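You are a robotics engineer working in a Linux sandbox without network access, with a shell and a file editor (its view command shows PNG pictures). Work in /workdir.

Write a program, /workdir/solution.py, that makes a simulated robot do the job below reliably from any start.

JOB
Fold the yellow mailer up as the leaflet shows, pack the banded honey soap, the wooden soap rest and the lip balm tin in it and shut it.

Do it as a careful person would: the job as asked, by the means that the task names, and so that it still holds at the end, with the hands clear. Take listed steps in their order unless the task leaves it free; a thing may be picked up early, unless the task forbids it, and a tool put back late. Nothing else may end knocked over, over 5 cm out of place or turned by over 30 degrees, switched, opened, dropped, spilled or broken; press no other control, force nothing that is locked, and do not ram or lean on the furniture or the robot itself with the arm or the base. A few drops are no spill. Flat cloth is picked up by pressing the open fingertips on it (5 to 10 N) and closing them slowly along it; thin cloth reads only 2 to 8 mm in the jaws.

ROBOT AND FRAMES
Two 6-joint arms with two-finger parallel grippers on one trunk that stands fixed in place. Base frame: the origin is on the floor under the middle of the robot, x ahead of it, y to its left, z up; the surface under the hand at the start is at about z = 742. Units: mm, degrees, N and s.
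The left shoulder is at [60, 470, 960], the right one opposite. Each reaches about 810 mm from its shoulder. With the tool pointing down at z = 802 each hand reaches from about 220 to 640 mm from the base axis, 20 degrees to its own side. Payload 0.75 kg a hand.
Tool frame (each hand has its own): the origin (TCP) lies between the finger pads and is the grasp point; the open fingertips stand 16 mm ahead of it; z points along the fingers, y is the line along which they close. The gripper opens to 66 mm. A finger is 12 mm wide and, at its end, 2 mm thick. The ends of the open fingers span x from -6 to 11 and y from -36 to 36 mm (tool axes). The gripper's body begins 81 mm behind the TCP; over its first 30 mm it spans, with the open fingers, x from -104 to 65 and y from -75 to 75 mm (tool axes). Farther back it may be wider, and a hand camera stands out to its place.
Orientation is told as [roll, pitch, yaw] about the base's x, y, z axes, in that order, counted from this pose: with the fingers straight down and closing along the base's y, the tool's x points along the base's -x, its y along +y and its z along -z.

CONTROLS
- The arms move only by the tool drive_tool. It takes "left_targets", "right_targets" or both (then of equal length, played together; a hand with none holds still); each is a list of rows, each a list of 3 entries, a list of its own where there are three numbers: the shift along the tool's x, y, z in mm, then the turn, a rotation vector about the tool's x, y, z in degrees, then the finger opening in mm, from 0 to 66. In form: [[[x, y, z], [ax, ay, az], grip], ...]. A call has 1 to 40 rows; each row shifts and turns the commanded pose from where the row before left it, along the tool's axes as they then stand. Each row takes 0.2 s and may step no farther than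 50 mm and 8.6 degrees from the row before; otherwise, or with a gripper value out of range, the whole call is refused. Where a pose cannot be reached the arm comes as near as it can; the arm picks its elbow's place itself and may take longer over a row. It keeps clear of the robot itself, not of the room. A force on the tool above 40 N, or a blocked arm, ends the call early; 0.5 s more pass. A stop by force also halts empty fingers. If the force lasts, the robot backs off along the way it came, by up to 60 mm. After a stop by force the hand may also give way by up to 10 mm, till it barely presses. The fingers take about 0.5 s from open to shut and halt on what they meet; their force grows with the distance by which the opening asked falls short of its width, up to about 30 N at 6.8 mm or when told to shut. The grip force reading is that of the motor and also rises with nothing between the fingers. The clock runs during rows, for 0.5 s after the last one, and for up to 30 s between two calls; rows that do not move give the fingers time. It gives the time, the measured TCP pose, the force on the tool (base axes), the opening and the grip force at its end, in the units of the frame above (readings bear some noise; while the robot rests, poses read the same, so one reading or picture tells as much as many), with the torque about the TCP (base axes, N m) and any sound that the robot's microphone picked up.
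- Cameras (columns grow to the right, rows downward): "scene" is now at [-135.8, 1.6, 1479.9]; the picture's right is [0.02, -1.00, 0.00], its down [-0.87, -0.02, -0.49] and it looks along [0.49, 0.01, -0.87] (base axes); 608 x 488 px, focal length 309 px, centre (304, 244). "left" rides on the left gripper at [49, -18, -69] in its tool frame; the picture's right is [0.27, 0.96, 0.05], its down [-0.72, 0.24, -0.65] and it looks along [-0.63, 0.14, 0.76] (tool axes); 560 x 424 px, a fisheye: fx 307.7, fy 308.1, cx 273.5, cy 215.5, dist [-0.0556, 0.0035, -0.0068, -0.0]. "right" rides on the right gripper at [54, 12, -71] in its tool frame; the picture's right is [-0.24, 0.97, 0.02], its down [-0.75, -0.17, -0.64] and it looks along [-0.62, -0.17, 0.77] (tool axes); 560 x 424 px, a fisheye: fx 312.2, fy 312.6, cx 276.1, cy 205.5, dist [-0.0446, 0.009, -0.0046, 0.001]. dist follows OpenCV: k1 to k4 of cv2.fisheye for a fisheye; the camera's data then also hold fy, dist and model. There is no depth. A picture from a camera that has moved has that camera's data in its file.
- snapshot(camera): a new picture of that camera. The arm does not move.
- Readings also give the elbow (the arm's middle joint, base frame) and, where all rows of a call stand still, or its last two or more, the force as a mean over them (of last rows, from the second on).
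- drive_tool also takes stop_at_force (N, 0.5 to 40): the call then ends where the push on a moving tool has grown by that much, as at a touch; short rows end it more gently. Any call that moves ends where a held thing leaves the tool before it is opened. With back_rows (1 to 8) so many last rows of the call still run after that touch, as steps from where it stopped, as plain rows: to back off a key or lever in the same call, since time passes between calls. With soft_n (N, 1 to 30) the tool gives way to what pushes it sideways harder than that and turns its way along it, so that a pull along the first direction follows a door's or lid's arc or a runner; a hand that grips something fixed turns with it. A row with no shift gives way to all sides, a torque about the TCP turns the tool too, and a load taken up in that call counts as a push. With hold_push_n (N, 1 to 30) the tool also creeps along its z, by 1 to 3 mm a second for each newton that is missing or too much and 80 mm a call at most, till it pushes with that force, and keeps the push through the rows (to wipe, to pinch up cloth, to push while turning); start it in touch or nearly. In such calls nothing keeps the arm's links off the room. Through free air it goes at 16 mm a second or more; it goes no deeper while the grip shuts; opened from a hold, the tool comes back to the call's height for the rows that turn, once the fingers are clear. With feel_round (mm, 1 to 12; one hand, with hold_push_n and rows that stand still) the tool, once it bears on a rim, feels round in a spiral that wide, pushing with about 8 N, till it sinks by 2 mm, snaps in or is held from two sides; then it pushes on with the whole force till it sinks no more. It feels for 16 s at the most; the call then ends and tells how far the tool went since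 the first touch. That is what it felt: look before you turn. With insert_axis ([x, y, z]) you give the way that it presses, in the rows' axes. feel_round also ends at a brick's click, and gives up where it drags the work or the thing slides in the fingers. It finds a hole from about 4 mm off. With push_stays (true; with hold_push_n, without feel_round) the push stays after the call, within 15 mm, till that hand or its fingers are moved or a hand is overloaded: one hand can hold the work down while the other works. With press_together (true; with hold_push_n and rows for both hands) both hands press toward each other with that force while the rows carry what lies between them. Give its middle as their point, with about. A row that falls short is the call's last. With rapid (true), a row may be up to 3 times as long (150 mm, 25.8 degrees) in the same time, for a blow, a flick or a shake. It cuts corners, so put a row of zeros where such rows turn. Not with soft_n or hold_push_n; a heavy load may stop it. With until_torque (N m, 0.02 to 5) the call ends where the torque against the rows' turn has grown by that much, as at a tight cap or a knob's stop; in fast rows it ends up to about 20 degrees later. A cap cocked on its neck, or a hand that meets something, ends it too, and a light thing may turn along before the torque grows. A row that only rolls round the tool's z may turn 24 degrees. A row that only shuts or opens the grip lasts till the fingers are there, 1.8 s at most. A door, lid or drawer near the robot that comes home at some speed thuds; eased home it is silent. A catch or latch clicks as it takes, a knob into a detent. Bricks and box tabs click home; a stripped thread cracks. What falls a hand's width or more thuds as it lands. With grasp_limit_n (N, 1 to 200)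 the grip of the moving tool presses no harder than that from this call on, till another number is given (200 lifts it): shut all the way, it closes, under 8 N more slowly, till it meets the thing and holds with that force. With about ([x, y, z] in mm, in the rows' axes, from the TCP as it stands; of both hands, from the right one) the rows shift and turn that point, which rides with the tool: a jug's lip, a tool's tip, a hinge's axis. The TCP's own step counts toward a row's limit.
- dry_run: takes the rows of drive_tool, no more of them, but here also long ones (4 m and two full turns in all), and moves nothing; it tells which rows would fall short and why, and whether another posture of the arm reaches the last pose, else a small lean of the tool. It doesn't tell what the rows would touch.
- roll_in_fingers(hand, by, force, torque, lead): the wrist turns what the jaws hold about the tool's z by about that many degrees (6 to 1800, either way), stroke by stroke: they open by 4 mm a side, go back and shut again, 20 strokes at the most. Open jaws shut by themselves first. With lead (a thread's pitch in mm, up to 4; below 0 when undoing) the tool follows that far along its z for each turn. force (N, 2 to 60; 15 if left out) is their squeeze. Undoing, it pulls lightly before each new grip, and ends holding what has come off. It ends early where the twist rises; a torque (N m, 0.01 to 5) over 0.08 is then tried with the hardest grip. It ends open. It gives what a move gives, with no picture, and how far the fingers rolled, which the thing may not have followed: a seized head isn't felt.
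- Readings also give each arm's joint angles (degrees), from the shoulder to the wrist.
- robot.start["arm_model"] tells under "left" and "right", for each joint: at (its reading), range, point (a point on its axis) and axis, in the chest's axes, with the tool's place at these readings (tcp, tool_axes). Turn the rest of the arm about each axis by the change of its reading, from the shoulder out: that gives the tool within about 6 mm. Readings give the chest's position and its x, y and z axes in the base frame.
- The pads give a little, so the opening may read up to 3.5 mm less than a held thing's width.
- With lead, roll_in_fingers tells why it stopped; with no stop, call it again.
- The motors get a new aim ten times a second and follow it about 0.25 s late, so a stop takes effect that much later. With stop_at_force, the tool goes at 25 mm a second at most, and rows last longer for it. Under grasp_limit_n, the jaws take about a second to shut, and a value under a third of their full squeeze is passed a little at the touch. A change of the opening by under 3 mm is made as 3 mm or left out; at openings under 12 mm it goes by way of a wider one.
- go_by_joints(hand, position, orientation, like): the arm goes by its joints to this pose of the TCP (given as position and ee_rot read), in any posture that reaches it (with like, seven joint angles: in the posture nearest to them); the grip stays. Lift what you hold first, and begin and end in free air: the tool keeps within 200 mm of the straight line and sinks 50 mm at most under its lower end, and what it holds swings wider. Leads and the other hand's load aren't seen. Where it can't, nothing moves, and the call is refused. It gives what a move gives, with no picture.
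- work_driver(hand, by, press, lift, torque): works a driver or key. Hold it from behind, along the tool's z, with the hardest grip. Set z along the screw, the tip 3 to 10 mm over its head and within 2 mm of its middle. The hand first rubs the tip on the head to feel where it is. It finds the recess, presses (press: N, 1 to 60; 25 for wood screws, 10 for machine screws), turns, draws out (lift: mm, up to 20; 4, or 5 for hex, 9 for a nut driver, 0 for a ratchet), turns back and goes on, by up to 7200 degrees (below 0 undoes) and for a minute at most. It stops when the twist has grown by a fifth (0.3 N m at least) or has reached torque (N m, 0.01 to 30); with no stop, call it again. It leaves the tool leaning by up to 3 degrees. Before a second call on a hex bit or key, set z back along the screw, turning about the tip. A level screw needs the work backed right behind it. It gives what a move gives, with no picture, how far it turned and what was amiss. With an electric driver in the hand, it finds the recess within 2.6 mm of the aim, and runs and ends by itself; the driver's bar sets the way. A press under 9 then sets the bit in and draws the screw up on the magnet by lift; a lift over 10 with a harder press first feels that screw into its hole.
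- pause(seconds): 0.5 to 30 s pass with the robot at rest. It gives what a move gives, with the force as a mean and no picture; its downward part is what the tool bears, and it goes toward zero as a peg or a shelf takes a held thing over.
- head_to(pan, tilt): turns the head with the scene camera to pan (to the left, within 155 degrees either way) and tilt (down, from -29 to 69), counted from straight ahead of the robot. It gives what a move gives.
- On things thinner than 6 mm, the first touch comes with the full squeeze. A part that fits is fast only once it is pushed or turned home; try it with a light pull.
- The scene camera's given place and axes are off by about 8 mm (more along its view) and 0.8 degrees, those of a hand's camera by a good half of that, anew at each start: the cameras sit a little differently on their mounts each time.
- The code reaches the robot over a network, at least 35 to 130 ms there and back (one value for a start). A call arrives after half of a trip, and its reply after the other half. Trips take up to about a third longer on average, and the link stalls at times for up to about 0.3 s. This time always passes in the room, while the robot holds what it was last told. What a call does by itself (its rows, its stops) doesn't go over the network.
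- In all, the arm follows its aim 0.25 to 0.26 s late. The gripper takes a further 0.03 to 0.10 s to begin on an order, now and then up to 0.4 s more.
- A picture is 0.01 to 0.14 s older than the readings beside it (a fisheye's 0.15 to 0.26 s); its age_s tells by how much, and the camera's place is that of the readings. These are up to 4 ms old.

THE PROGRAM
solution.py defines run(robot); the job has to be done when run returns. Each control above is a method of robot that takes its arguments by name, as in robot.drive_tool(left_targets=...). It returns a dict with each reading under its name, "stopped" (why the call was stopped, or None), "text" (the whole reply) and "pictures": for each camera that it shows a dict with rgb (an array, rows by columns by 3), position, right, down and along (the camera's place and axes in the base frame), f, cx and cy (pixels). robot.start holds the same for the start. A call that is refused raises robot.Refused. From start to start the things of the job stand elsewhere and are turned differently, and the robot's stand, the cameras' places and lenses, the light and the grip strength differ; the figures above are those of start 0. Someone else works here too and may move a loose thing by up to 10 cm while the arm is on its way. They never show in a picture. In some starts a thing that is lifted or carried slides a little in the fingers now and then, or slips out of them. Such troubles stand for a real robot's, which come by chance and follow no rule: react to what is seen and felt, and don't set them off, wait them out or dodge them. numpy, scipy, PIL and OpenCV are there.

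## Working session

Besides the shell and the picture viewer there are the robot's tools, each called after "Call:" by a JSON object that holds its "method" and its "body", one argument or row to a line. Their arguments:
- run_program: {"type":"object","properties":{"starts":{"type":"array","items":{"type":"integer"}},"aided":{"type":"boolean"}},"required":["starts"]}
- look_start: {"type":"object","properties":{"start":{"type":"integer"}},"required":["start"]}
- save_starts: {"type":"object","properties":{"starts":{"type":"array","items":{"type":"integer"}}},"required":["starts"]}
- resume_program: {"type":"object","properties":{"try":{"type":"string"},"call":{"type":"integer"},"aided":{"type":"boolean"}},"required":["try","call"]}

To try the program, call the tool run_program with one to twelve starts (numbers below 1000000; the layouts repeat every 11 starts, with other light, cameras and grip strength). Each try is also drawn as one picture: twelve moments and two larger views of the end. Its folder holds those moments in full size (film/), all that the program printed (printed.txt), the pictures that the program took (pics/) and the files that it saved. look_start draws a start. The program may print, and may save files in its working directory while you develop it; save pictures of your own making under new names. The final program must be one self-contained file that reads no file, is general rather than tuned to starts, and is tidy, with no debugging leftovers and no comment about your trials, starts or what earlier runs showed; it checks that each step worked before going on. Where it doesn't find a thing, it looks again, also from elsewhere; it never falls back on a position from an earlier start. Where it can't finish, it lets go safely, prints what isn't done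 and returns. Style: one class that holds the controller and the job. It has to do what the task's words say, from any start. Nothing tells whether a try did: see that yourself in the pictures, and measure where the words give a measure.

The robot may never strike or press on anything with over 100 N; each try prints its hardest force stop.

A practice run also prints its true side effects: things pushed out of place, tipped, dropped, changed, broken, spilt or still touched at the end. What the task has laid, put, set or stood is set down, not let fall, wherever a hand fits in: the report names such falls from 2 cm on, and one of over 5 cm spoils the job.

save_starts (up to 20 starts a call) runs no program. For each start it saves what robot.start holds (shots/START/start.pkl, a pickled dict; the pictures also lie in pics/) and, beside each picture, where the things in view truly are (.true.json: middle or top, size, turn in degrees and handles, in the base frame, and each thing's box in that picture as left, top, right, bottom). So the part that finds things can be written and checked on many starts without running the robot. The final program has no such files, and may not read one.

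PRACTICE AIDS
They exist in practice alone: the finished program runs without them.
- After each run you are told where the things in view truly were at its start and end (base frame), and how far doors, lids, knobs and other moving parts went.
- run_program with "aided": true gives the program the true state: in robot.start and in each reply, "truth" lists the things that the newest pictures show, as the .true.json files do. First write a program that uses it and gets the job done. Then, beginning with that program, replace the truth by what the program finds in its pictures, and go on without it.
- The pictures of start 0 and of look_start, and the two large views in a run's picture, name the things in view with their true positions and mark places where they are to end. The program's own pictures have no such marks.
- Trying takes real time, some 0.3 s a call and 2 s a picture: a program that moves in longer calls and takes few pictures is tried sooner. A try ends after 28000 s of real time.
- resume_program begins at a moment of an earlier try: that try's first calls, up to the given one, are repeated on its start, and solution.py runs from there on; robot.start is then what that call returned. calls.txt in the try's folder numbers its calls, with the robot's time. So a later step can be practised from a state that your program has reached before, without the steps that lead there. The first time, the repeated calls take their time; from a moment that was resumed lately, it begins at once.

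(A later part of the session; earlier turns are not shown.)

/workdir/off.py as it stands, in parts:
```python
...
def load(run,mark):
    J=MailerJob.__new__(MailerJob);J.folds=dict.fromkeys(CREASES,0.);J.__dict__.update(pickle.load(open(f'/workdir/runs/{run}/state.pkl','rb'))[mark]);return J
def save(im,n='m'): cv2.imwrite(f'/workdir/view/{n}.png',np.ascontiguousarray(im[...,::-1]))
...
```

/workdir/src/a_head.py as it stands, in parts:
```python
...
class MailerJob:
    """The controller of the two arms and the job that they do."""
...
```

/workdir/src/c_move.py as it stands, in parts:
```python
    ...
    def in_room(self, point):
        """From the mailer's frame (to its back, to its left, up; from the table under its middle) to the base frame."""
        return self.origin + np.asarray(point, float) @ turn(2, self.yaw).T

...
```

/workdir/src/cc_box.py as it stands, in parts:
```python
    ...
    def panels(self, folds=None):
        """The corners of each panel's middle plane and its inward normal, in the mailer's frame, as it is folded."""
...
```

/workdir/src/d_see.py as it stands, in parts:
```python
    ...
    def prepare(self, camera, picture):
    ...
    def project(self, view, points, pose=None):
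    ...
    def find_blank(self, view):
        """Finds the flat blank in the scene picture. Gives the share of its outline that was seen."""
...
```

```bash
cd /workdir && cat src/d_see.py src/f_fold.py
```

```text
    # ------------------------------------------------------------------ cameras

    def look(self, camera):
        """A new picture, with the arms' angles and with how yellow each pixel is."""
        return self.prepare(camera, self.robot.snapshot(camera=camera)["pictures"][camera])

    def prepare(self, camera, picture):
        view = dict(picture, camera=camera, joints={h: self.read_joints(h) for h in HANDS},
                    opening={h: self.reading[h + "_grip_width"] for h in HANDS})
        left, _, right = np.linalg.svd(np.stack([view["right"], view["down"], view["along"]], 1))
        place, axes = np.array(view["position"], float), left @ right
        if camera != "scene":
            position, tool = self.read_pose(camera)
            place, axes = tool.T @ (place - position), tool.T @ axes
        rgb = view["rgb"].astype(np.float32)
        soft = cv2.GaussianBlur(rgb, (0, 0), 1.0)
        view["seat"] = place, axes
        view["yellow"] = rgb[..., 0] - rgb[..., 2]
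        view["card"] = ((soft[..., 0] - soft[..., 2]) > 0.22 * (soft[..., 0] + soft[..., 2] + 20)) & (
            soft[..., 1] - soft[..., 2] > 0.45 * (soft[..., 0] - soft[..., 2]))
        level = np.median(soft[view["card"]][:, 1]) if view["card"].any() else 140.0
        view["mat"] = (soft[..., 1] > soft[..., 0] + 3) & (soft[..., 1] > 0.38 * level) & ~view["card"]
        return view

    def camera_pose(self, view):
        camera = view["camera"]
        place = view["seat"][0] + self.mount[camera][:3]
        axes = from_rotvec(self.mount[camera][3:]) @ view["seat"][1]
        if camera == "scene":
            return place, axes
        position, tool = self.forward(camera, view["joints"][camera] + self.zero[camera])
        return position + tool @ place, tool @ axes

    def project(self, view, points, pose=None):
        place, axes = pose or self.camera_pose(view)
        p = (points - place) @ axes
        if "dist" in view:
            radius = np.hypot(p[..., 0], p[..., 1]) + 1e-9
            angle = np.minimum(np.arctan2(radius, p[..., 2]), 1.4)
            scale = angle * np.polyval(np.r_[view["dist"][::-1], 1], angle ** 2) / radius
        else:
            scale = 1 / np.maximum(p[..., 2], 1)
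        return np.stack([view["cx"] + view["f"] * scale * p[..., 0],
                         view["cy"] + view.get("fy", view["f"]) * scale * p[..., 1]], -1)

    def rays(self, view, pixels):
        pixels = np.asarray(pixels, float)
        x, y = (pixels[..., 0] - view["cx"]) / view["f"], (pixels[..., 1] - view["cy"]) / view.get("fy", view["f"])
        depth = np.ones_like(x)
        if "dist" in view:
            angle = radius = np.hypot(x, y) + 1e-9
            for _ in range(10):
                angle = radius / np.polyval(np.r_[view["dist"][::-1], 1], angle ** 2)
            depth = radius / np.tan(angle)
        return unit(np.stack([x, y, depth], -1)) @ self.camera_pose(view)[1].T

    def on_level(self, view, pixels, height):
        place, rays = self.camera_pose(view)[0], self.rays(view, pixels)
        return place + rays * ((height - place[2]) / np.minimum(rays[..., 2:], -1e-3))

    @staticmethod
    def sample(image, pixels, outside=0.0):
        return map_coordinates(np.asarray(image, np.float32), [pixels[..., 1], pixels[..., 0]], order=1, cval=outside)

    # ------------------------------------------------------------------ the flat blank

    def rim(self, size):
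        """Points along the straight stretches of the flat blank's outline, and their outward normals."""
        c = self.cut(size)
        a, b, h = c["a"], c["b"], c["h"]
        wall, ear, wing = a + h, b - 3 + c["ear"], c["lid_b"] + c["wing"]
        lid, inner = wall + c["lid"], b + h + c["top"] + c["inner"]
        tuck = lid + c["tuck"]
        stretches = [
            (-wall, 14, -wall, b - 8, 12), (1.7 - wall, b - 3, 3.3 - wall, ear - 29, 3),
            (4.3 - wall, ear - 26, 17 - wall, ear - 2, 3), (20 - wall, ear, -a - 9, ear, 5),
            (2.6 - a, b + h + 4, 5.2 - a, inner - 3, 8), (-0.3 * a, inner, 0.3 * a, inner, 6),
            (a - 5.2, inner - 3, a - 2.6, b + h + 4, 8), (a + 9, ear, wall - 20, ear, 5),
            (wall - 17, ear - 2, wall - 4.3, ear - 26, 3), (wall + 0.92 * a, wing, lid - 27, wing, 5),
            (lid - 23, wing - 2, lid - 6.4, b - 10, 7), (lid + 3, c["tuck_b"], tuck - 24, c["tuck_b"], 4),
            (tuck, c["tuck_b"] - 24, tuck, 0, 10)]
        points, normals = [], []
        for u0, v0, u1, v1, count in stretches:
            share = (np.arange(count)[:, None] + 0.5) / count
            points.append([u0, v0, CARD] + share * [u1 - u0, v1 - v0, 0])
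            normals.append(np.tile(unit([v0 - v1, u1 - u0, 0]), (count, 1)))
        points, normals = np.vstack(points), np.vstack(normals)
        return np.vstack([points, points * [1, -1, 1]]), np.vstack([normals, normals * [1, -1, 1]])

    def match_rim(self, view, reach, pose=None):
        """Seeks the step from card to mat across each point of the outline, up to reach pixels away."""
        points, normals = self.rim(self.size)
        pixels = self.project(view, self.in_room(points), pose)
        along = unit(self.project(view, self.in_room(points + np.cross(normals, UP)), pose) - pixels)
        out = np.stack([-along[:, 1], along[:, 0]], 1)
        out *= np.sign(((self.project(view, self.in_room(points + normals), pose) - pixels) * out).sum(1))[:, None]
        offsets = np.arange(-reach - 6, reach + 6.01, 0.5)
        line = pixels[:, None] + offsets[None, :, None] * out[:, None]
        yellow = self.sample(view["yellow"], line)
        drop = (yellow[:, 10:-14] - yellow[:, 14:-10]) * (
            (self.sample(view["mat"], line)[:, 24:] > 0.5) & (self.sample(view["card"], line)[:, 5:-19] > 0.5))
        best, index = drop.argmax(1), np.arange(len(points))
        found = (drop[index, best] > 15) & (best > 0) & (best < drop.shape[1] - 1)
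        flank = yellow[index[:, None], best[:, None] + np.arange(6, 19)]
        shift = (((flank - flank[:, -1:]) / np.maximum(flank[:, :1] - flank[:, -1:], 1)).sum(1) - 6.5) / 2
        return found, pixels + out * (offsets[best + 12] + np.clip(shift, -2, 2))[:, None], out

    def rim_errors(self, view, match, points, pose=None):
        found, pixels, out = match
        return ((self.project(view, points[found], pose) - pixels[found]) * out[found]).sum(1)

    def find_blank(self, view):
        """Finds the flat blank in the scene picture. Gives the share of its outline that was seen."""
        x, y = np.meshgrid(np.arange(-100, 1000, 4.0), np.arange(-700, 700, 4.0), indexing="ij")
        pixels = self.project(view, np.stack([x, y, np.full_like(x, self.origin[2])], -1))
        card = self.sample(view["card"], pixels) - self.sample(view["mat"], pixels)
        points, normals = self.rim(self.size)
        best = -np.inf
        for yaw in range(-180, 180, 4):
            pattern = np.zeros((161, 161), np.float32)
            for depth in (-30, -20, -10, 10, 20):
                cells = np.round((points + depth * normals) @ turn(2, yaw).T / 4).astype(int) + 80
                np.add.at(pattern, (cells[:, 0], cells[:, 1]), -np.sign(depth))
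            _, score, _, (column, row) = cv2.minMaxLoc(cv2.matchTemplate(card, pattern, cv2.TM_CCORR))
            if score > best:
                best, self.yaw = score, float(yaw)
                self.origin = np.array([x[row + 80, 0], y[0, column + 80], self.origin[2]])
        usual = self.size.copy()
        for reach in (10, 6, 4, 2):
            match = self.match_rim(view, reach)

            def errors(p):
                self.origin, self.yaw, self.size = np.r_[p[:2], self.origin[2]], p[2], p[3:]
                return np.r_[self.rim_errors(view, match, self.in_room(self.rim(self.size)[0])), (p[3:] - usual) / 20]
            errors(least_squares(errors, np.r_[self.origin[:2], self.yaw, self.size], loss="soft_l1", f_scale=reach / 6).x)
        return match[0].mean()

    def align_camera(self, view):
        """The pose of a hand's camera from the blank's outline alone, or None."""
        place, axes = self.camera_pose(view)
        points, normals = self.rim(self.size)
        inside = self.in_room(np.vstack([points - 4 * normals, points - 12 * normals]))
        outside = self.in_room(np.vstack([points + 4 * normals, points + 12 * normals]))
        card, mat = (np.pad(view[k], 100) for k in ("card", "mat"))
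        shifts = np.stack(np.meshgrid(np.arange(-60, 61, 4), np.arange(-60, 61, 4)), -1).reshape(-1, 1, 2)
        guesses = []
        for roll in range(-8, 9, 2):
            pose = place, axes @ turn(2, roll)
            hits = True
            for image, where in ((card, inside), (mat, outside)):
                cells = np.clip(np.round(self.project(view, where, pose)).astype(int) + shifts + 100, 0,
                                np.array(card.shape[::-1]) - 1)
                hits = hits & image[cells[..., 1], cells[..., 0]]
            score = hits.sum(1)
            dx, dy = np.degrees(shifts[score.argmax(), 0] / view["f"])
            guesses.append((score.max(), to_rotvec(turn(2, roll) @ from_rotvec([dy, -dx, 0]))))
        results, rim = [], self.in_room(points)

        def posed(p):
            return place + p[:3], axes @ from_rotvec(p[3:])
        for _, swing in sorted(guesses, key=lambda g: -g[0])[:3]:
            p = np.r_[np.zeros(3), swing]
            for reach in (20, 12, 6, 3):
                match = self.match_rim(view, reach, posed(p))
                p = least_squares(lambda p: np.r_[self.rim_errors(view, match, rim, posed(p)), p[:3] / 20, p[3:] / 8],
                                  p, loss="cauchy", f_scale=reach / 5, max_nfev=12).x
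            results.append(((np.abs(self.rim_errors(view, match, rim, posed(p))) < 1).sum(), posed(p)))
        agreed, pose = max(results, key=lambda r: r[0])
        return pose if agreed >= 35 else None

    def adjust(self, views, matches):
        """Fits the blank, the joints' zeros and the cameras' seats to all pictures of the outline."""
        cameras = HANDS + ("scene",)
        spread = np.r_[[1.0, 0.6, 0.6, 3, 3, 3] * 2, [5, 5, 5, 0.4, 0.4, 0.4] * 2, [8, 8, 10, 0.8, 0.8, 0.8]]

        def errors(p):
            self.origin, self.yaw, self.size = p[:3], p[3], p[4:7]
            self.zero = dict(zip(HANDS, p[7:19].reshape(2, 6)))
            self.mount = dict(zip(cameras, p[19:].reshape(3, 6)))
            rim = self.in_room(self.rim(self.size)[0])
            seen = np.concatenate([self.rim_errors(v, m, rim) for v, m in zip(views, matches)])
            return np.r_[np.sign(seen) * np.sqrt(2 * np.sqrt(1 + seen ** 2) - 2), 1.5 * p[7:] / spread]
        start = np.concatenate([self.origin, [self.yaw], self.size] + [self.zero[h] for h in HANDS]
                               + [self.mount[c] for c in cameras])
        return np.median(np.abs(errors(least_squares(errors, start, x_scale="jac", max_nfev=30).x)))

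    def survey(self):
        """Finds the blank and, from pictures of it, how far each arm and camera is from its readings."""
        self.move_both({h: [dict(tip=np.r_[self.aimed(h)[0][:2], 1030.0]), self.parked(h)] for h in HANDS}, free=True)
        for pan, tilt in ((3, 55), (25, 55), (-20, 55), (3, 40)):
            self.reading = self.robot.head_to(pan=pan, tilt=tilt)
            self.reading = self.robot.pause(seconds=0.5)
            scene = self.look("scene")
            if self.find_blank(scene) > 0.5:
                break
        else:
            raise Unfinished("the flat mailer was not found")
        views, matches = [scene], [self.match_rim(scene, 2)]
        stands = [((-20, 110, 200), (-10, -10, -90)), ((30, 190, 90), (0, 35, -90)), ((90, 70, 110), (5, 5, -170)),
                  ((-60, 90, 110), (25, 0, -40)), ((-50, 80, 130), (-15, 25, 0)), ((0, 20, 140), (0, 15, 75))]
        for hand in HANDS:
            for offset, attitude in stands:
                tip, axes = self.origin + np.array(offset) * [1, SIDE[hand], 1], self.attitude(hand, *attitude)
                tip[0] = max(tip[0], 290)
                while self.stretch(hand, tip, axes) > 580:
                    tip[1] += 5 * SIDE[hand]
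                self.move(hand, dict(tip=tip, axes=axes, wait=2), step=40, free=True)
                view = self.look(hand)
                pose = self.align_camera(view)
                if pose:
                    views.append(view)
                    matches.append(self.match_rim(view, 2, pose))
            self.move(hand, self.parked(hand), step=40, free=True)
        self.adjust(views, matches)
        misfit = self.adjust(views, [self.match_rim(v, 4) for v in views])
        return views, misfit

    # ------------------------------------------------------------------ folding

    def hold(self, hand, u, v, attitude, force=15.0, above=80.0):
        """Presses the card on the table with shut fingers."""
        self.move(hand, self.at(hand, (u, v, above), attitude, grip=0), self.at(hand, (u, v, 16), attitude, step=15), free=True)
        self.move(hand, self.at(hand, (u, v, CARD + 1), attitude, step=4), dict(push=-force * UP, wait=1))

    def let_go(self, hand, rise=80.0):
        """Takes the push away and draws the hand back along its fingers."""
        tip, axes = self.tip(hand)[0], self.aimed(hand)[1]
        self.move(hand, dict(tip=tip, wait=1), dict(tip=tip + 8 * UP, step=4), dict(tip=tip + 8 * UP - rise * axes[:, 2], step=20))

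    def slide_blank(self, place, yaw):
        """Drags the flat blank under the fingertips of both hands."""
        c = self.cut(self.size)
        spot = np.array([20.0, c["b"] + c["h"] / 2, 0.0])

        def tips(height):
            return {h: self.in_room(spot * [1, SIDE[h], 1] + height * UP) for h in HANDS}
        self.move_both({h: [dict(tip=tips(90)[h], axes=self.attitude(h, 0, 0, 0), grip=0), dict(tip=tips(16)[h], step=15)]
                        for h in HANDS}, free=True)
        paths = {h: [dict(tip=tips(CARD)[h], step=4), dict(push=-6 * UP, wait=1)] for h in HANDS}
        start, start_yaw = self.origin, self.yaw
        count = int(max(np.linalg.norm(place - start[:2]) + 2.3 * abs(yaw - start_yaw), 30) / 6)
        for share in np.arange(1, count + 1) / count:
            before = tips(CARD)
            self.origin, self.yaw = start + share * np.r_[place - start[:2], 0], start_yaw + share * (yaw - start_yaw)
            for hand, tip in tips(CARD).items():
                paths[hand].append(dict(tip=tip, push=3.5 * unit(tip - before[hand]) - 6 * UP))
        self.move_both(paths)
        self.note("dragged")
        self.move_both({h: [dict(tip=self.tip(h)[0], wait=1), dict(tip=self.tip(h)[0] + 12 * UP, step=4),
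                            dict(tip=tips(100)[h])] for h in HANDS})

    def lift_edge(self, hand, edge, out, attitude, jaw, force, arc):
        """Lifts an edge off the table with the pad of one finger, pressed against it. arc lists the edge's shifts."""
        edge, out = np.array([*edge, 0.0]), np.array([*out, 0.0])

        def at(shift, **more):
            return self.at(hand, edge + shift, attitude, jaw, **more)
        self.move(hand, at(9 * out + 70 * UP, grip=66), at(9 * out + 12 * UP, step=15), free=True)
        self.move(hand, at(9 * out - 2 * UP, step=4), at(-2 * UP, push=-2 * out, step=3), dict(push=-force / 2 * out),
                  dict(push=-force * out))
        self.note("touch")
        self.move(hand, *[at(np.array(shift) + 1.5 * UP, push=-force * share * out) for shift, share in arc], step=4)
        self.note("lifted")
        self.move(hand, at(np.array(arc[-1][0]) + 12 * out, step=4))

    def lift_front(self):
        c = self.cut(self.size)
        arc = [((c["h"] * (1 - cos(t)), 0, c["h"] * sin(t)), share) for t, share in ((10, 1), (20, 0.9), (30, 0.7), (40, 0.6))]
        self.lift_edge("left", (-c["a"] - c["h"], 35), (-1, 0), (8, 0, -90), -33, 10, arc)

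    def lift_lid(self):
        c = self.cut(self.size)
        edge = c["a"] + c["h"] + 0.66 * c["lid"], c["lid_b"] + c["wing"]
        self.lift_edge("left", edge, (0, 1), (0, 10, 0), 33, 5, [((-1, -1, 15), 1), ((-3, -2, 30), 1), ((-6, -4, 45), 1)])

    def round_back(self, angle, radius, v, off=0.0):
        """A point that turns with the back wall, off its outer face."""
        return self.size[1] / 2 + radius * cos(angle) + off * sin(angle), v, CARD / 2 + radius * sin(angle) - off * cos(angle)
```

```bash
cd /workdir && cat build.py devbase.py hull.py off.py p mont.py e4.py e5.py
```

```text
import sys,glob,pickle,base64,zlib
s=''.join(open(f).read() for f in sorted(glob.glob('src/*.py')))
if len(sys.argv)>1:
    st=None
    if len(sys.argv)>2:
        st=pickle.load(open(f'runs/{sys.argv[2]}/state.pkl','rb'))[sys.argv[3]];print('resume',sys.argv[2],'call',st['ncalls'])
    s+='\n\nimport pickle,base64,zlib\nSTATE=pickle.loads(zlib.decompress(base64.b64decode(%r)))\n'%base64.b64encode(zlib.compress(pickle.dumps(st)))
    s+=open('hull.py').read()+open('devbase.py').read()+open(sys.argv[1]).read()
open('solution.py','w').write(s)
compile(s,'solution.py','exec')
import time,copy
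np.set_printoptions(precision=1,suppress=True,linewidth=200)
LOG=[]
class Spy:
    def __init__(s,robot): s.r=robot;s.start=robot.start;s.Refused=robot.Refused;s.n=STATE['ncalls'] if STATE else 0;s.T={};s.fresh=set();s.eat(robot.start)
    def eat(s,r):
        for t in r.get('truth') or []: n=t['name'].replace('yellow mailer ','');s.T[n]=t;s.fresh.add(n)
    def __getattr__(s,k):
        def f(**kw):
            r=getattr(s.r,k)(**kw);s.n+=1;s.eat(r)
            ex=[l for l in r['text'].split('\n') if not l.startswith(('left_','right_','time','chest','head','left joints','right joints','taken','stops so far'))]
            if ex and k!='dry_run': print('  !!',s.n,k,ex)
            return r
        return f
class Dev(MailerJob):
    def __init__(s,robot):
        spy=Spy(robot)
        if STATE:
            MailerJob.__init__(s,spy);s.__dict__.update({k:v for k,v in STATE.items() if k!='ncalls'});s.robot=spy
        else: MailerJob.__init__(s,spy)
        s.states={};s.views=[]
    def mark(s,name):
        s.states[name]=dict(copy.deepcopy({k:v for k,v in s.__dict__.items() if k not in('robot','states','views')}),ncalls=s.robot.n)
        s.states[name]['reading']={k:v for k,v in s.reading.items() if k not in('pictures','truth')}
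        pickle.dump(s.states,open('state.pkl','wb'));print('== mark',name,'call',s.robot.n,'t',s.reading['time'])
    def look(s,c):
        v=MailerJob.look(s,c)
        s.views.append(dict({k:x for k,x in v.items() if not(isinstance(x,np.ndarray) and x.ndim>=2 and x.size>999 and k!='rgb')},n=s.robot.n,truth=copy.deepcopy(s.robot.T),state={k:copy.deepcopy(x) for k,x in s.__dict__.items() if k in('origin','yaw','size','zero','mount','folds')}))
        return v
    def true_pose(s):
        m=s.robot.T['yellow mailer'];return np.array(m['centre']),m['yaw']+90
    def true_frame(s):
        c,y=s.true_pose()
        if not hasattr(s,'toff'): s.toff=(s.origin-c,s.yaw-y)
        return c+s.toff[0],y+s.toff[1]
    def true_folds(s): return {n:t['now'] for n,t in s.robot.T.items() if n in CREASES}
    def sync(s):
        o,s.yaw=s.true_frame();s.origin=np.r_[o[:2],s.origin[2]];s.folds.update(s.true_folds())
    def near(s,h):
        keep=s.origin,s.yaw;s.origin,s.yaw=s.true_frame()
        r=near(s,h,*s.tip(h),s.reading[h+'_grip_width'],s.true_folds(),3);s.origin,s.yaw=keep;return r
    def je(s,h):
        q=s.read_joints(h);Jp=s.jacobian(h,q);R=s.forward(h,q)[1]
        ax=np.array([to_rotvec(s.forward(h,q+d)[1]@R.T) for d in np.eye(6)])
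        tau=Jp.T@np.array(s.reading[h+'_wrist_force'])/1000+ax@(np.array(s.reading[h+'_moment'])-np.cross(R@TIP/1000,s.reading[h+'_wrist_force']))
        print('      je',np.array2string(s.command[h]-q-s.sag[h],precision=2),'tau',np.array2string(-tau,precision=2))
    def note(s,tag): s.tr(tag,getattr(s,'last',HANDS))
    def send(s,plans):
        r=MailerJob.send(s,plans);s.last=list(plans)
        for h in plans:
            LOG.append((h,s.command[h],s.aim[h],s.read_joints(h),s.reading[h+'_wrist_force'],s.reading[h+'_moment'],s.drag[h],s.push[h]))
            if np.abs(s.read_joints(h)-s.command[h])[3:].max()>8: print('  WRIST',s.robot.n,h,s.read_joints(h)[3:],s.command[h][3:])
        return r
    def dump(s): pickle.dump(s.views,open('views.pkl','wb'));pickle.dump(LOG,open('log.pkl','wb'))
    def tr(s,tag='',hands=HANDS):
        T=s.robot.T;ab=lambda n:''.join(w[0] for w in n.split()) if n!='lid' else n
        out=f'{s.robot.n} {tag}:'
        for h in hands:
            out+=f" {h[0].upper()}{s.in_mailer(s.tip(h)[0]).round().astype(int)} m{(s.miss(h)@turn(2,s.yaw)).round().astype(int)} F{(np.array(s.reading[h+'_wrist_force'])@turn(2,s.yaw)).round().astype(int)} g{s.reading[h+'_grip_width']:.0f} <{s.near(h)}>"
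        m=T.get('yellow mailer')
        if m: o,y=s.true_frame();out+=f" box{s.in_mailer(o).round().astype(int)} y{y-s.yaw:.0f} t{m['tilt']} "
        print(out+' '.join(f"{ab(n)}={t['now']:.0f}"+('' if n in s.robot.fresh else '?') for n,t in sorted(T.items()) if abs(t.get('now',0))>.9))
        s.robot.fresh=set()
def run(robot):
    J=Dev(robot)
    try: experiment(J)
    except Exception as e:
        import traceback;print('EXC',repr(e),[(f.name,f.line[:50]) for f in traceback.extract_tb(e.__traceback__)[1:]][-4:])
    finally: J.dump();print('.'+' '*2600)
from scipy.spatial import cKDTree
def _box(x,y,z,d=6):
    g=np.stack(np.meshgrid(*[np.linspace(a,b,int(abs(b-a)/d)+2) for a,b in (x,y,z)]),-1).reshape(-1,3)
    return g[np.any([np.isclose(g[:,i],e) for i,r in enumerate((x,y,z)) for e in r],0)]
_BODY=dict(rail=_box((-30,22),(-76,76),(-122,-90)),motor=_box((-42,20),(-20,20),(-230,-120)),d405=np.vstack([_box((-120,-65),(-22,22),(-155,-110)),_box((-65,-40),(-12,12),(-150,-130))]),cam=_box((42,63),(-22,22),(-110,-90)))
def hull(grip):
    f=[]
    for z in np.arange(0,91,3.):
        x0=np.interp(z,[0,68,76],[-4,-32,-24]);x1=np.interp(z,[0,66,76],[6,24,16]);y0=np.interp(z,[0,70],[0,6]);y1=np.interp(z,[0,50,70],[1.5,22,25])
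        for x in np.linspace(x0,x1,int((x1-x0)/5)+2):
            for y in (y0,(y0+y1)/2,y1): f.append((x,y+grip/2,-z))
    f=np.array(f)
    return dict(_BODY,fp=f,fm=f*[1,-1,1])
def poly_dist(P,C,n):
    A=C;B=np.roll(C,-1,0);E=B-A;D=P[:,None]-A
    s=(np.cross(E,D)@n);ins=(s>=0).all(1)|(s<=0).all(1)
    t=np.clip((D*E).sum(-1)/(E*E).sum(-1),0,1)
    return np.where(ins,np.abs(D[:,0]@n),np.linalg.norm(D-t[...,None]*E,axis=-1).min(1))-1.5
def cloud(J,h,tip,axes,grip):
    c={k:tip+p@axes.T for k,p in hull(grip).items()}
    q=J.joints_for(h,tip,axes)+J.zero[h];el=SHOULDER*[1,SIDE[h],1]+turn(2,q[0])@turn(1,q[1])@UPPER_ARM
    c['arm']=el+_box((-25,25),(-32,32),(0,320),12)@(turn(2,q[0])@turn(1,q[1]+q[2])).T
    return c
def near(J,h,tip,axes,grip,folds=None,lim=4):
    out=[]
    for k,P in cloud(J,h,tip,axes,grip).items():
        Q=J.in_mailer(P)
        if Q[:,2].min()<lim+3 and k[0]!='f': out.append(f'{k}/table {Q[:,2].min():.0f}')
        d=np.hypot(np.maximum(P[:,0]-170,0),np.maximum(np.abs(P[:,2]-815)-20,0)).min()
        if d<lim+6: out.append(f'{k}/PLAT {d:.0f}')
        for n,(C,nn) in J.panels(folds).items():
            d=poly_dist(Q,C,nn);i=d.argmin()
            if d[i]<lim: out.append(f"{k}{(tip-P[i])@axes[:,2]:.0f}/{''.join(w[0] for w in n.split()) if ' ' in n else n} {d[i]:.0f}")
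    return ','.join(out)
def apart(J,L,R):
    a,b=cloud(J,'left',*L),cloud(J,'right',*R);T={k:cKDTree(p) for k,p in b.items()}
    return min((round(T[m].query(p)[0].min()),k,m) for k,p in a.items() for m in b)
"""offline helpers: J = job object with a saved state"""
import pickle,glob,numpy as np,cv2
np.set_printoptions(precision=1,suppress=True,linewidth=200)
exec(''.join(open(f).read() for f in sorted(glob.glob('/workdir/src/*.py'))))
exec(open('/workdir/hull.py').read())
def load(run,mark):
    J=MailerJob.__new__(MailerJob);J.folds=dict.fromkeys(CREASES,0.);J.__dict__.update(pickle.load(open(f'/workdir/runs/{run}/state.pkl','rb'))[mark]);return J
def save(im,n='m'): cv2.imwrite(f'/workdir/view/{n}.png',np.ascontiguousarray(im[...,::-1]))
def chk(J,h,st,grip=0,folds=None,tag='',lim=8):
    q=J.joints_for(h,st['tip'],st['axes']);w=st['tip']-st['axes'][:,2]*216
    print(tag,h[0],'str %.0f'%J.stretch(h,st['tip'],st['axes']),'wx %.0f'%w[0],'q',q[3:].round().astype(int),near(J,h,st['tip'],st['axes'],st.get('grip',grip),folds,lim))
#!/bin/bash
n=$(ls -d /workdir/runs/* | tail -1 | sed 's/_.*//')
for d in ${n}_*; do echo "## $d"; sed 's/  */ /g; s/\[ /[/g' $d/printed.txt | cut -c1-${1:-260}; done
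import sys
from PIL import Image, ImageDraw
def mont(files,out,cols=3,scale=1.0,rot=False,crop=None):
    ims=[]
    for f in files:
        im=Image.open(f).convert('RGB')
        if crop: im=im.crop(crop)
        if rot and 'scene' not in f: im=im.rotate(180)
        im=im.resize((int(im.width*scale),int(im.height*scale)),Image.LANCZOS)
        ImageDraw.Draw(im).text((3,3),'/'.join(f.split('/')[-3:]).replace('pics/',''),fill=(255,0,0))
        ims.append(im)
    w=max(i.width for i in ims);h=max(i.height for i in ims)
    W=Image.new('RGB',(w*min(cols,len(ims)),h*((len(ims)+cols-1)//cols)))
    for k,im in enumerate(ims): W.paste(im,((k%cols)*w,(k//cols)*h))
    W.save(out)
if __name__=='__main__':
    import argparse
    a=argparse.ArgumentParser();a.add_argument('files',nargs='+');a.add_argument('-o',default='view/m.png');a.add_argument('-c',type=int,default=3);a.add_argument('-s',type=float,default=1);a.add_argument('-r',action='store_true');a.add_argument('--crop',type=int,nargs=4)
    a=a.parse_args();mont(a.files,a.o,a.c,a.s,a.r,a.crop)

def arc(r,ang): return r*np.cos(np.radians(ang)),r*np.sin(np.radians(ang))
def experiment(J):
    c=J.cut(J.size);a,b,H,E=c['a'],c['b'],c['h'],c['ear']
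    h='left';u=-a-23;att=(0,25,0)
    J.sync()
    def P(r,ang,**k):
        dv,z=arc(r,ang);return J.at(h,(u,b-3+dv,z+3),att,**k)
    J.move(h,J.at(h,(u,b+E-20,40),att),J.at(h,(u,b+E+10,40),att,grip=0,wait=2),P(E+8,3,step=8))
    J.move(h,*[P(E-12,x) for x in range(0,91,15)],step=5);J.tr(90,[h])
    for x in (120,135,145,155,165,175,185):
        J.move(h,P(E-12,x),step=5);J.tr(x,[h])
    J.look(h)
    J.move(h,*[P(E-12,x) for x in range(165,29,-15)],step=8);J.tr('back',[h])
    J.reading=J.robot.pause(seconds=10);J.tr('wait',[h])
    J.mark('ear')
    J.move(h,*[P(E-12,x) for x in range(60,181,15)],step=8);J.tr('again',[h])
    J.reading=J.robot.pause(seconds=30);J.tr('wait',[h])
    J.move(h,*[P(E-12,x) for x in range(165,29,-15)],step=8);J.tr('back',[h])
    J.look(h)

def experiment(J):
    c=J.cut(J.size);a,b,H,E=c['a'],c['b'],c['h'],c['ear']
    h='left';v=35;J.sync()
    def P(r,t,jaw=-33,**k): return J.at(h,(-a-r*cos(t),v,r*sin(t)+1.5),att,jaw,**k)
    print(J.robot.dry_run(left_targets=[[[0,0,0],[0,0,0],66]]))
    J.hold('right',25,0,(0,30,0),16);J.note('hold');J.sync()
    att=(40,0,-90)
    J.move(h,J.at(h,(-a-H-10,v,60),att,-5,grip=10),P(H+10,8,-5,step=10),free=True)
    J.move(h,P(H+8,-1,-5,step=4),P(H-6,-1,-5,step=3,push=(2,0,0)));J.tr('in',[h])
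    J.move(h,*[P(H-10,t,-5,push=(3,0,0)) for t in (10,30,50,70)],step=4);J.tr(70,[h])
    J.move(h,*[P(H-10,t,-5) for t in (50,30)],P(H+15,10,0),dict(grip=0),step=6);J.tr('off',[h])
    J.let_go('right',20);J.sync()
    J.hold('right',42,b-40,(-10,30,0),18,30);J.note('hold');J.sync();J.mark('half')
    att=(25,0,-90);v=-25
    for t in list(range(20,161,20))+[170]+list(range(155,70,-20))+[120,140,160,170,140,100,60]:
        J.move(h,P(H-10,t,0,wait=3),step=5);J.tr(t,[h]);print('     ',J.reading['left_mean force'],np.round(J.command[h][0]-J.read_joints(h)[0]-J.sag[h][0],2))
```

View /workdir/start0/pics/000_scene.png

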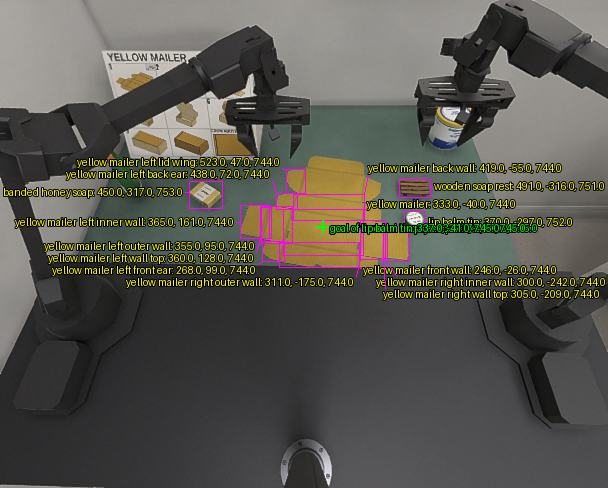

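```bash
cd /workdir && ls runs/021_start0 runs/021_start0/film shots shots/0 shots/0/pics; cat runs/021_start0/printed.txt | cut -c1-250 | head -60; python3 -c "
import json
for t in json.load(open('shots/0/pics/000_scene.true.json')): print(t)
" | cut -c1-420
```

```text
runs/021_start0:
calls.txt
dry.pkl
film
film.png
log.pkl
printed.txt
solution.py
state.pkl
views.pkl

runs/021_start0/film:
00_119s.png
01_125s.png
02_132s.png
03_146s.png
04_154s.png
05_162s.png
06_174s.png
07_183s.png
08_193s.png
09_215s.png
10_229s.png
11_229s.png

shots:
0
1
10
11
12
13
14
15
16
17
18
19
2
3
4
5
6
7
8
9

shots/0:
pics
start.pkl

shots/0/pics:
000_left.json
000_left.png
000_left.true.json
000_right.json
000_right.png
000_right.true.json
000_scene.json
000_scene.png
000_scene.true.json
600 60.72100877761841
50 hold: R[26  2  4] m[1 2 0] F[-3 -4 22] g0 <fp0/base -1,fm-0/base -1> box[1 0 2] y0 t0 fw=5
52 in: L[-107   33    6] m[ 1 -2  2] F[-4  5  2] g11 <fp-0/fw -1,fm9/fw 0> box[0 0 2] y0 t0 fw=7
53 70: L[-76  33  50] m[-5 -2 -3] F[-4  0 -3] g10 <fm0/fw -1> box[0 0 2] y-1 t0 fw=62
54 off: L[-123   34    8] m[ 1 -1  0] F[-1  3  1] g0 <> box[0 0 2] y-1 t0 fw=29
57 hold: R[ 46 -64   6] m[4 2 2] F[-1 -2 23] g0 <fp0/base 0,fm0/base -1> box[0 0 2] y0 t0 fw=29
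== mark half call 57 t 183.1
58 20: L[-109  -26   17] m[-4 -1 -2] F[-6  6  2] g0 <fp15/fw -0> box[0 0 2] y0 t0 fw=29
      [-3.52, 6.48, 1.79] 0.37
59 40: L[-103  -26   28] m[-7 -1 -7] F[-2  0 -2] g0 <fp12/fw -1> box[0 0 2] y0 t0 fw=41
      [-2.57, 1.52, -2.04] 0.79
60 60: L[-91 -27  41] m[-8 -2 -5] F[-3  4 -2] g0 <fp9/fw -1> box[1 0 3] y0 t1 fw=55
      [-4.24, 4.29, -0.79] 0.99
61 80: L[-73 -27  48] m[-7 -2 -4] F[-5  4  1] g0 <fp12/fw -1> box[1 0 2] y1 t0 fw=74
      [-4.83, 5.86, 1.2] 0.79
62 100: L[-60 -32  49] m[-12  -7  -3] F[-6  4  1] g0 <fp12/fw -1,fm0/fw 1> box[1 0 2] y1 t0 fw=87
      [-5.24, 5.62, 0.47] 1.4
63 120: L[-44 -35  45] m[-13 -10   0] F[-6  5  2] g0 <fp0/fw -1,fm-0/fw -0> box[1 0 2] y1 t0 fw=107
      [-5.68, 5.04, 2.74] 1.57
64 140: L[-30 -37  37] m[-12 -12   3] F[-4  2  4] g0 <fp0/fw -1,fm-0/fw -1> box[1 0 2] y1 t0 fw=128
      [-4.6, 2.8, 4.16] 1.6
65 160: L[-19 -37  28] m[-10 -12   9] F[-10   9  11] g0 <fp0/fw -1,fm0/fw -1> box[ 1 -1  2] y1 t0 fw=145 lfe=-24 rfe=-24
      [-10.7, 11.79, 13.46] 1.53
66 170: L[-15 -38  23] m[ -8 -13  12] F[-10   8  12] g0 <fp0/fw -1,fm-0/fw -1> box[ 2 -1  2] y1 t0 fw=154 lfe=-53 rfe=-53
      [-11.36, 13.2, 16.12] 1.39
67 155: L[-18 -37  27] m[ -8 -12   4] F[ 1 -6  2] g0 <fp0/fw -1,fm0/fw -1> box[ 2 -1  2] y1 t0 fw=146 lfe=-35 rfe=-35
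      [0.74, -6.24, 2.09] 1.1
68 135: L[-28 -32  36] m[-7 -7 -2] F[ 1 -5 -1] g0 <fp0/fw -1,fm0/fw -1> box[ 2 -1  2] y1 t0 fw=129 lfe=-27 rfe=-27
      [1.28, -5.7, -0.53] 0.83
69 115: L[-39 -28  44] m[-3 -3 -4] F[ 1 -4  1] g0 <fp0/fw -1,fm0/fw -1> box[ 2 -1  2] y1 t0 fw=112 lfe=-27 rfe=-27
      [0.53, -3.85, -0.77] 0.48
70 95: L[-53 -25  48] m[-1  0 -4] F[ 3 -6 -1] g0 <fp-0/fw -1,fm0/fw -0> box[ 2 -1  2] y1 t0 fw=94 lfe=-27 rfe=-27
      [1.66, -4.89, -1.44] 0.14
71 75: L[-69 -25  48] m[ 1  0 -3] F[ 2 -4  0] g0 <> box[ 2 -1  2] y1 t0 fw=84 lfe=-27 rfe=-27
      [2.07, -4.42, -1.35] 0.05
72 120: L[-38 -29  45] m[-6 -4 -1] F[-4  3  1] g0 <fp-0/fw -1,fm0/fw -1> box[ 2 -1  2] y1 t0 fw=113 lfe=-27 rfe=-27
      [-3.58, 4.4, 0.74] 0.85
73 140: L[-23 -30  36] m[-6 -5  2] F[-4  4  2] g0 <fp-0/fw -1,fm-0/fw -1> box[ 2 -1  2] y1 t0 fw=134 lfe=-27 rfe=-27
      [-3.15, 3.9, 2.51] 0.81
74 160: L[-13 -30  24] m[-4 -5  5] F[-8  8  7] g0 <fp0/fw -1,fm-0/fw -1> box[ 2 -2  2] y1 t0 fw=153 lfe=-53 rfe=-53
      [-8.46, 11.52, 9.82] 0.68
75 170: L[-11 -30  19] m[-4 -5  9] F[-12  11  13] g0 <fp0/fw -1,fm-0/fw -1> box[ 2 -2  2] y1 t0 fw=160 lfe=-74 rfe=-74
      [-10.0, 12.8, 13.27] 0.69
76 140: L[-22 -28  33] m[-4 -3 -1] F[ 1 -5 -1] g0 <fp0/fw -1,fm-0/fw -1> box[ 2 -2  2] y1 t0 fw=138 lfe=-36 rfe=-36
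      [1.43, -4.53, -0.38] 0.45
77 100: L[-48 -25  47] m[ 0  0 -5] F[ 2 -4 -1] g0 <fp0/fw -1,fm0/fw -0> box[ 2 -2  2] y1 t0 fw=100 lfe=-36 rfe=-36
      [1.9, -4.53, -1.23] -0.03
78 60: L[-82 -24  42] m[ 1  1 -3] F[ 2 -3 -2] g0 <> box[ 2 -2  2] y1 t0 fw=90 lfe=-36 rfe=-36
      [1.62, -4.69, -1.46] -0.01
.                                                                                                                                                                                                                                                         
time_s
things
```

```bash
cd /workdir && python3 -c "
import json
for t in json.load(open('shots/0/pics/000_scene.true.json'))['things']: print(t)
" | cut -c1-520; ls view; ls pics
```

```text
{'name': 'yellow mailer', 'centre': [333.0, -40.0, 744.0], 'size': [212.0, 114.0, 3.0], 'yaw': -99.0, 'tilt': 0, 'foot_top_z': [742.0, 745.0], 'box': [283, 209, 363, 255]}
{'name': 'banded honey soap', 'centre': [450.0, 317.0, 753.0], 'size': [79.0, 55.0, 22.0], 'yaw': 56.0, 'tilt': 0, 'foot_top_z': [742.0, 765.0], 'box': [189, 181, 222, 208]}
{'name': 'yellow mailer inside', 'top': [337.0, -41.0, 745.0], 'size': [167.0, 87.0], 'yaw': -99.0}
{'name': 'wooden soap rest', 'centre': [491.0, -316.0, 751.0], 'size': [86.0, 57.0, 17.0], 'yaw': 89.0, 'tilt': 0, 'foot_top_z': [742.0, 759.0], 'box': [399, 179, 430, 197]}
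{'name': 'lip balm tin', 'centre': [370.0, -297.0, 752.0], 'size': [51.0, 51.0, 19.0], 'yaw': -73.0, 'tilt': 0, 'foot_top_z': [742.0, 761.0], 'box': [404, 211, 424, 229]}
{'name': 'yellow mailer left outer wall', 'centre': [355.0, 95.0, 744.0], 'moves': 'turns', 'axis': [0.99, -0.16, 0.0], 'pivot': [350.0, 64.0, 744.0], 'now': -0.0, 'shut_open': [90.0, 0.0], 'box': [261, 206, 292, 243]}
{'name': 'yellow mailer left wall top', 'centre': [360.0, 128.0, 744.0], 'moves': 'turns', 'axis': [0.99, -0.16, 0.0], 'pivot': [359.0, 124.0, 744.0], 'now': 0.0, 'shut_open': [90.0, 0.0], 'box': [260, 207, 271, 238]}
{'name': 'yellow mailer left front ear', 'centre': [268.0, 99.0, 744.0], 'handles': [[275.0, 117.0, 744.0]], 'moves': 'turns', 'axis': [0.99, -0.16, 0.0], 'pivot': [262.0, 75.0, 744.0], 'now': -0.0, 'shut_open': [90.0, 0.0], 'box': [262, 241, 284, 261]}
{'name': 'yellow mailer left inner wall', 'centre': [365.0, 161.0, 744.0], 'handles': [[369.0, 183.0, 744.0]], 'moves': 'turns', 'axis': [0.99, -0.16, 0.0], 'pivot': [361.0, 131.0, 744.0], 'now': 0.0, 'shut_open': [90.0, 0.0], 'box': [240, 205, 269, 238]}
{'name': 'yellow mailer left back ear', 'centre': [438.0, 72.0, 744.0], 'handles': [[437.0, 91.0, 744.0]], 'moves': 'turns', 'axis': [0.99, -0.16, 0.0], 'pivot': [436.0, 47.0, 744.0], 'now': 0.0, 'shut_open': [90.0, 0.0], 'box': [276, 193, 297, 209]}
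{'name': 'yellow mailer front wall', 'centre': [246.0, -26.0, 744.0], 'moves': 'turns', 'axis': [0.16, 0.99, 0.0], 'pivot': [276.0, -31.0, 744.0], 'now': 0.0, 'shut_open': [90.0, 0.0], 'box': [279, 242, 359, 267]}
{'name': 'yellow mailer back wall', 'centre': [419.0, -55.0, 744.0], 'moves': 'turns', 'axis': [-0.16, -0.99, 0.0], 'pivot': [389.0, -50.0, 744.0], 'now': -0.0, 'shut_open': [90.0, 0.0], 'box': [293, 194, 364, 220]}
{'name': 'yellow mailer right inner wall', 'centre': [300.0, -242.0, 744.0], 'handles': [[296.0, -264.0, 744.0]], 'moves': 'turns', 'axis': [-0.99, 0.16, 0.0], 'pivot': [305.0, -212.0, 744.0], 'now': 0.0, 'shut_open': [90.0, 0.0], 'box': [385, 225, 409, 261]}
{'name': 'yellow mailer right wall top', 'centre': [305.0, -209.0, 744.0], 'moves': 'turns', 'axis': [-0.99, 0.16, 0.0], 'pivot': [306.0, -205.0, 744.0], 'now': 0.0, 'shut_open': [90.0, 0.0], 'box': [383, 224, 387, 258]}
{'name': 'yellow mailer right outer wall', 'centre': [311.0, -175.0, 744.0], 'moves': 'turns', 'axis': [-0.99, 0.16, 0.0], 'pivot': [315.0, -145.0, 744.0], 'now': 0.0, 'shut_open': [90.0, 0.0], 'box': [360, 220, 385, 259]}
{'name': 'yellow mailer left lid wing', 'centre': [523.0, 47.0, 744.0], 'handles': [[538.0, 66.0, 744.0]], 'moves': 'turns', 'axis': [0.99, -0.16, 0.0], 'pivot': [517.0, 25.0, 744.0], 'now': 0.0, 'shut_open': [90.0, 0.0], 'box': [286, 169, 305, 193]}
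all.png
calfit.pkl
m.png
m2.png
mos0.npy
mos1.npy
mos3.npy
```

View /workdir/runs/021_start0/film.png

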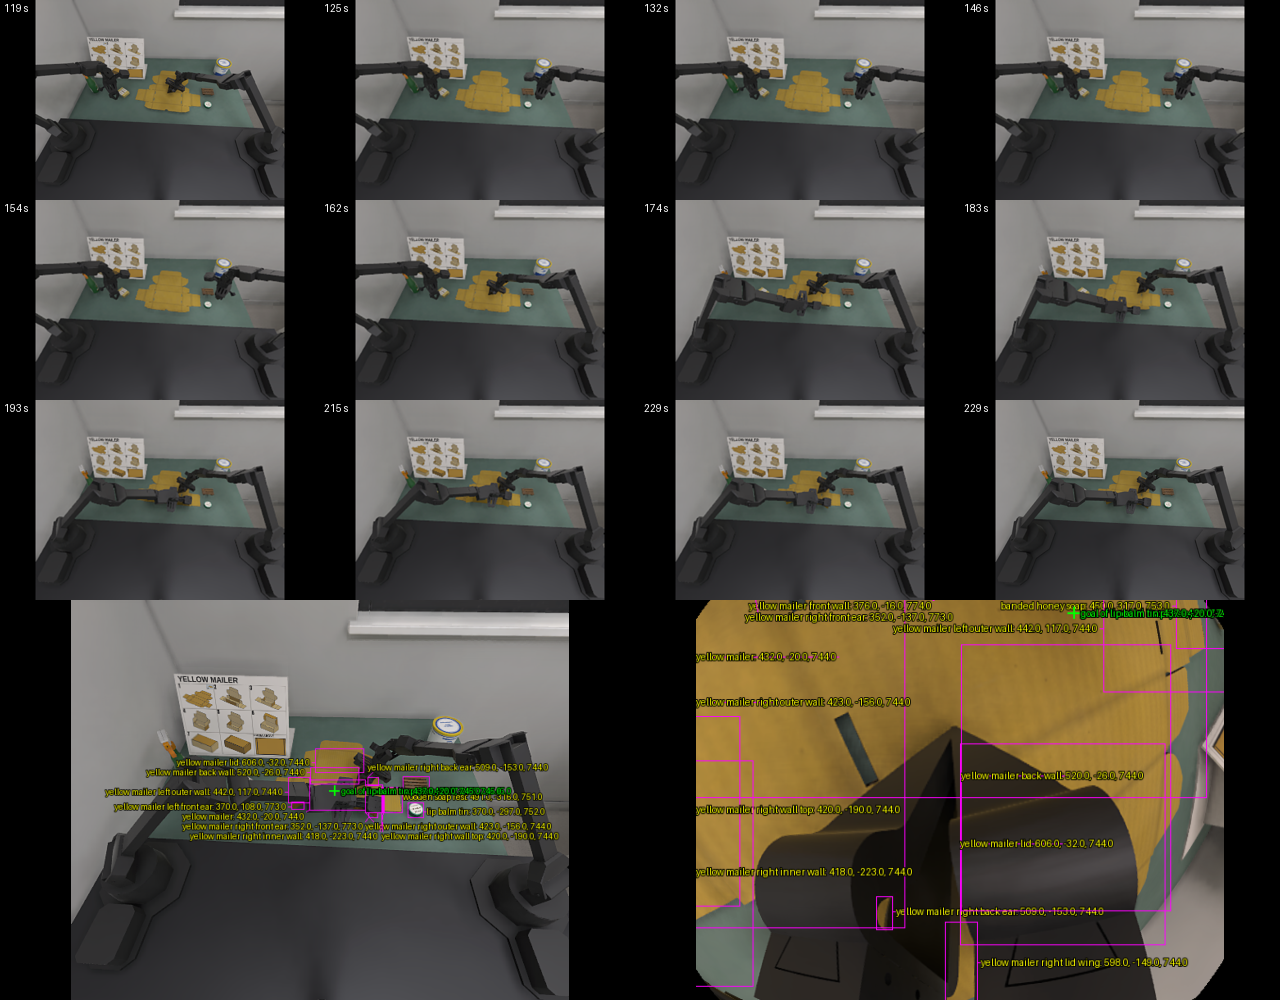

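```bash
cd /workdir && cat > t.py <<'E'
from off import *
import json
J=load('014_start0','survey')
ims=[]
for s in range(11):
    T={}
    for c in ('scene','left','right'):
        for t in json.load(open(f'shots/{s}/pics/000_{c}.true.json'))['things']: T[t['name']]=t
    m=T.get('yellow mailer')
    st=pickle.load(open(f'shots/{s}/start.pkl','rb'))
    class R: start=st
    K=MailerJob(R);v=K.prepare('scene',st['pictures']['scene']);K.find_blank(v)
    x,y=np.meshgrid(np.arange(800,150,-2.8),np.arange(600,-500,-2.8),indexing='ij')
    px=K.project(v,np.stack([x,y,np.full_like(x,742)],-1)).astype(np.float32)
    im=cv2.remap(v['rgb'],px[...,0],px[...,1],cv2.INTER_LINEAR)
    print(s,K.origin[:2].round(),round(K.yaw),K.size.round(),[(n.split()[-1],T[n]['centre'][:2],T[n]['yaw']) for n in T if not n.startswith('yellow')])
    K.origin[:2]=380,40;K.yaw=0
    for n,(C,_) in K.panels().items():
        P=K.in_room(C);cv2.polylines(im,[np.stack([(600-P[:,1])/2.8,(800-P[:,0])/2.8],1).round().astype(np.int32)],True,(255,0,0),1)
    cv2.putText(im,str(s),(5,20),0,.7,(255,255,255),2)
    ims.append(im)
ims.append(im*0)
save(np.vstack([np.hstack(ims[i:i+3]) for i in range(0,12,3)]))
E
python3 t.py
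```

```text
0 [324. -44.] -9 [210. 112.  61.] [('soap', [450.0, 317.0], 56.0), ('rest', [491.0, -316.0], 89.0), ('tin', [370.0, -297.0], -73.0)]
1 [422. 117.] 25 [210.  99.  58.] [('soap', [352.0, 433.0], 85.0), ('rest', [537.0, -208.0], -123.0), ('tin', [364.0, -221.0], -66.0)]
2 [340. -31.] -32 [191. 111.  62.] [('soap', [470.0, 340.0], -89.0), ('rest', [403.0, -341.0], -111.0), ('tin', [329.0, -299.0], -118.0)]
3 [347.  38.] 0 [185. 113.  54.] [('soap', [450.0, 353.0], -13.0), ('rest', [540.0, -209.0], -3.0), ('tin', [330.0, -267.0], -117.0)]
4 [388. -10.] -29 [202. 107.  61.] [('soap', [460.0, 401.0], 129.0), ('rest', [558.0, -280.0], 13.0), ('tin', [410.0, -237.0], -116.0)]
5 [366.  85.] -49 [187. 114.  64.] [('soap', [340.0, 411.0], -4.0), ('rest', [499.0, -245.0], -101.0), ('tin', [368.0, -230.0], -104.0)]
6 [336. 127.] -3 [201. 115.  59.] [('soap', [392.0, 418.0], 119.0), ('rest', [506.0, -208.0], 25.0), ('tin', [343.0, -194.0], -85.0), ('roll', [406.0, 653.0], -84.0)]
7 [311. -68.] -2 [207. 110.  59.] [('soap', [414.0, 356.0], 8.0), ('rest', [434.0, -347.0], 163.0), ('tin', [307.0, -301.0], -76.0)]
8 [331.  49.] 7 [190. 105.  54.] [('soap', [392.0, 392.0], 99.0), ('rest', [529.0, -192.0], -116.0), ('tin', [343.0, -193.0], -103.0)]
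9 [359.  79.] 14 [212. 111.  62.] [('soap', [410.0, 439.0], 116.0), ('rest', [544.0, -169.0], -102.0), ('tin', [427.0, -184.0], -75.0)]
10 [341. 115.] 5 [203. 107.  54.] [('soap', [434.0, 523.0], 175.0), ('rest', [546.0, -174.0], -18.0), ('tin', [383.0, -188.0], -109.0)]
```

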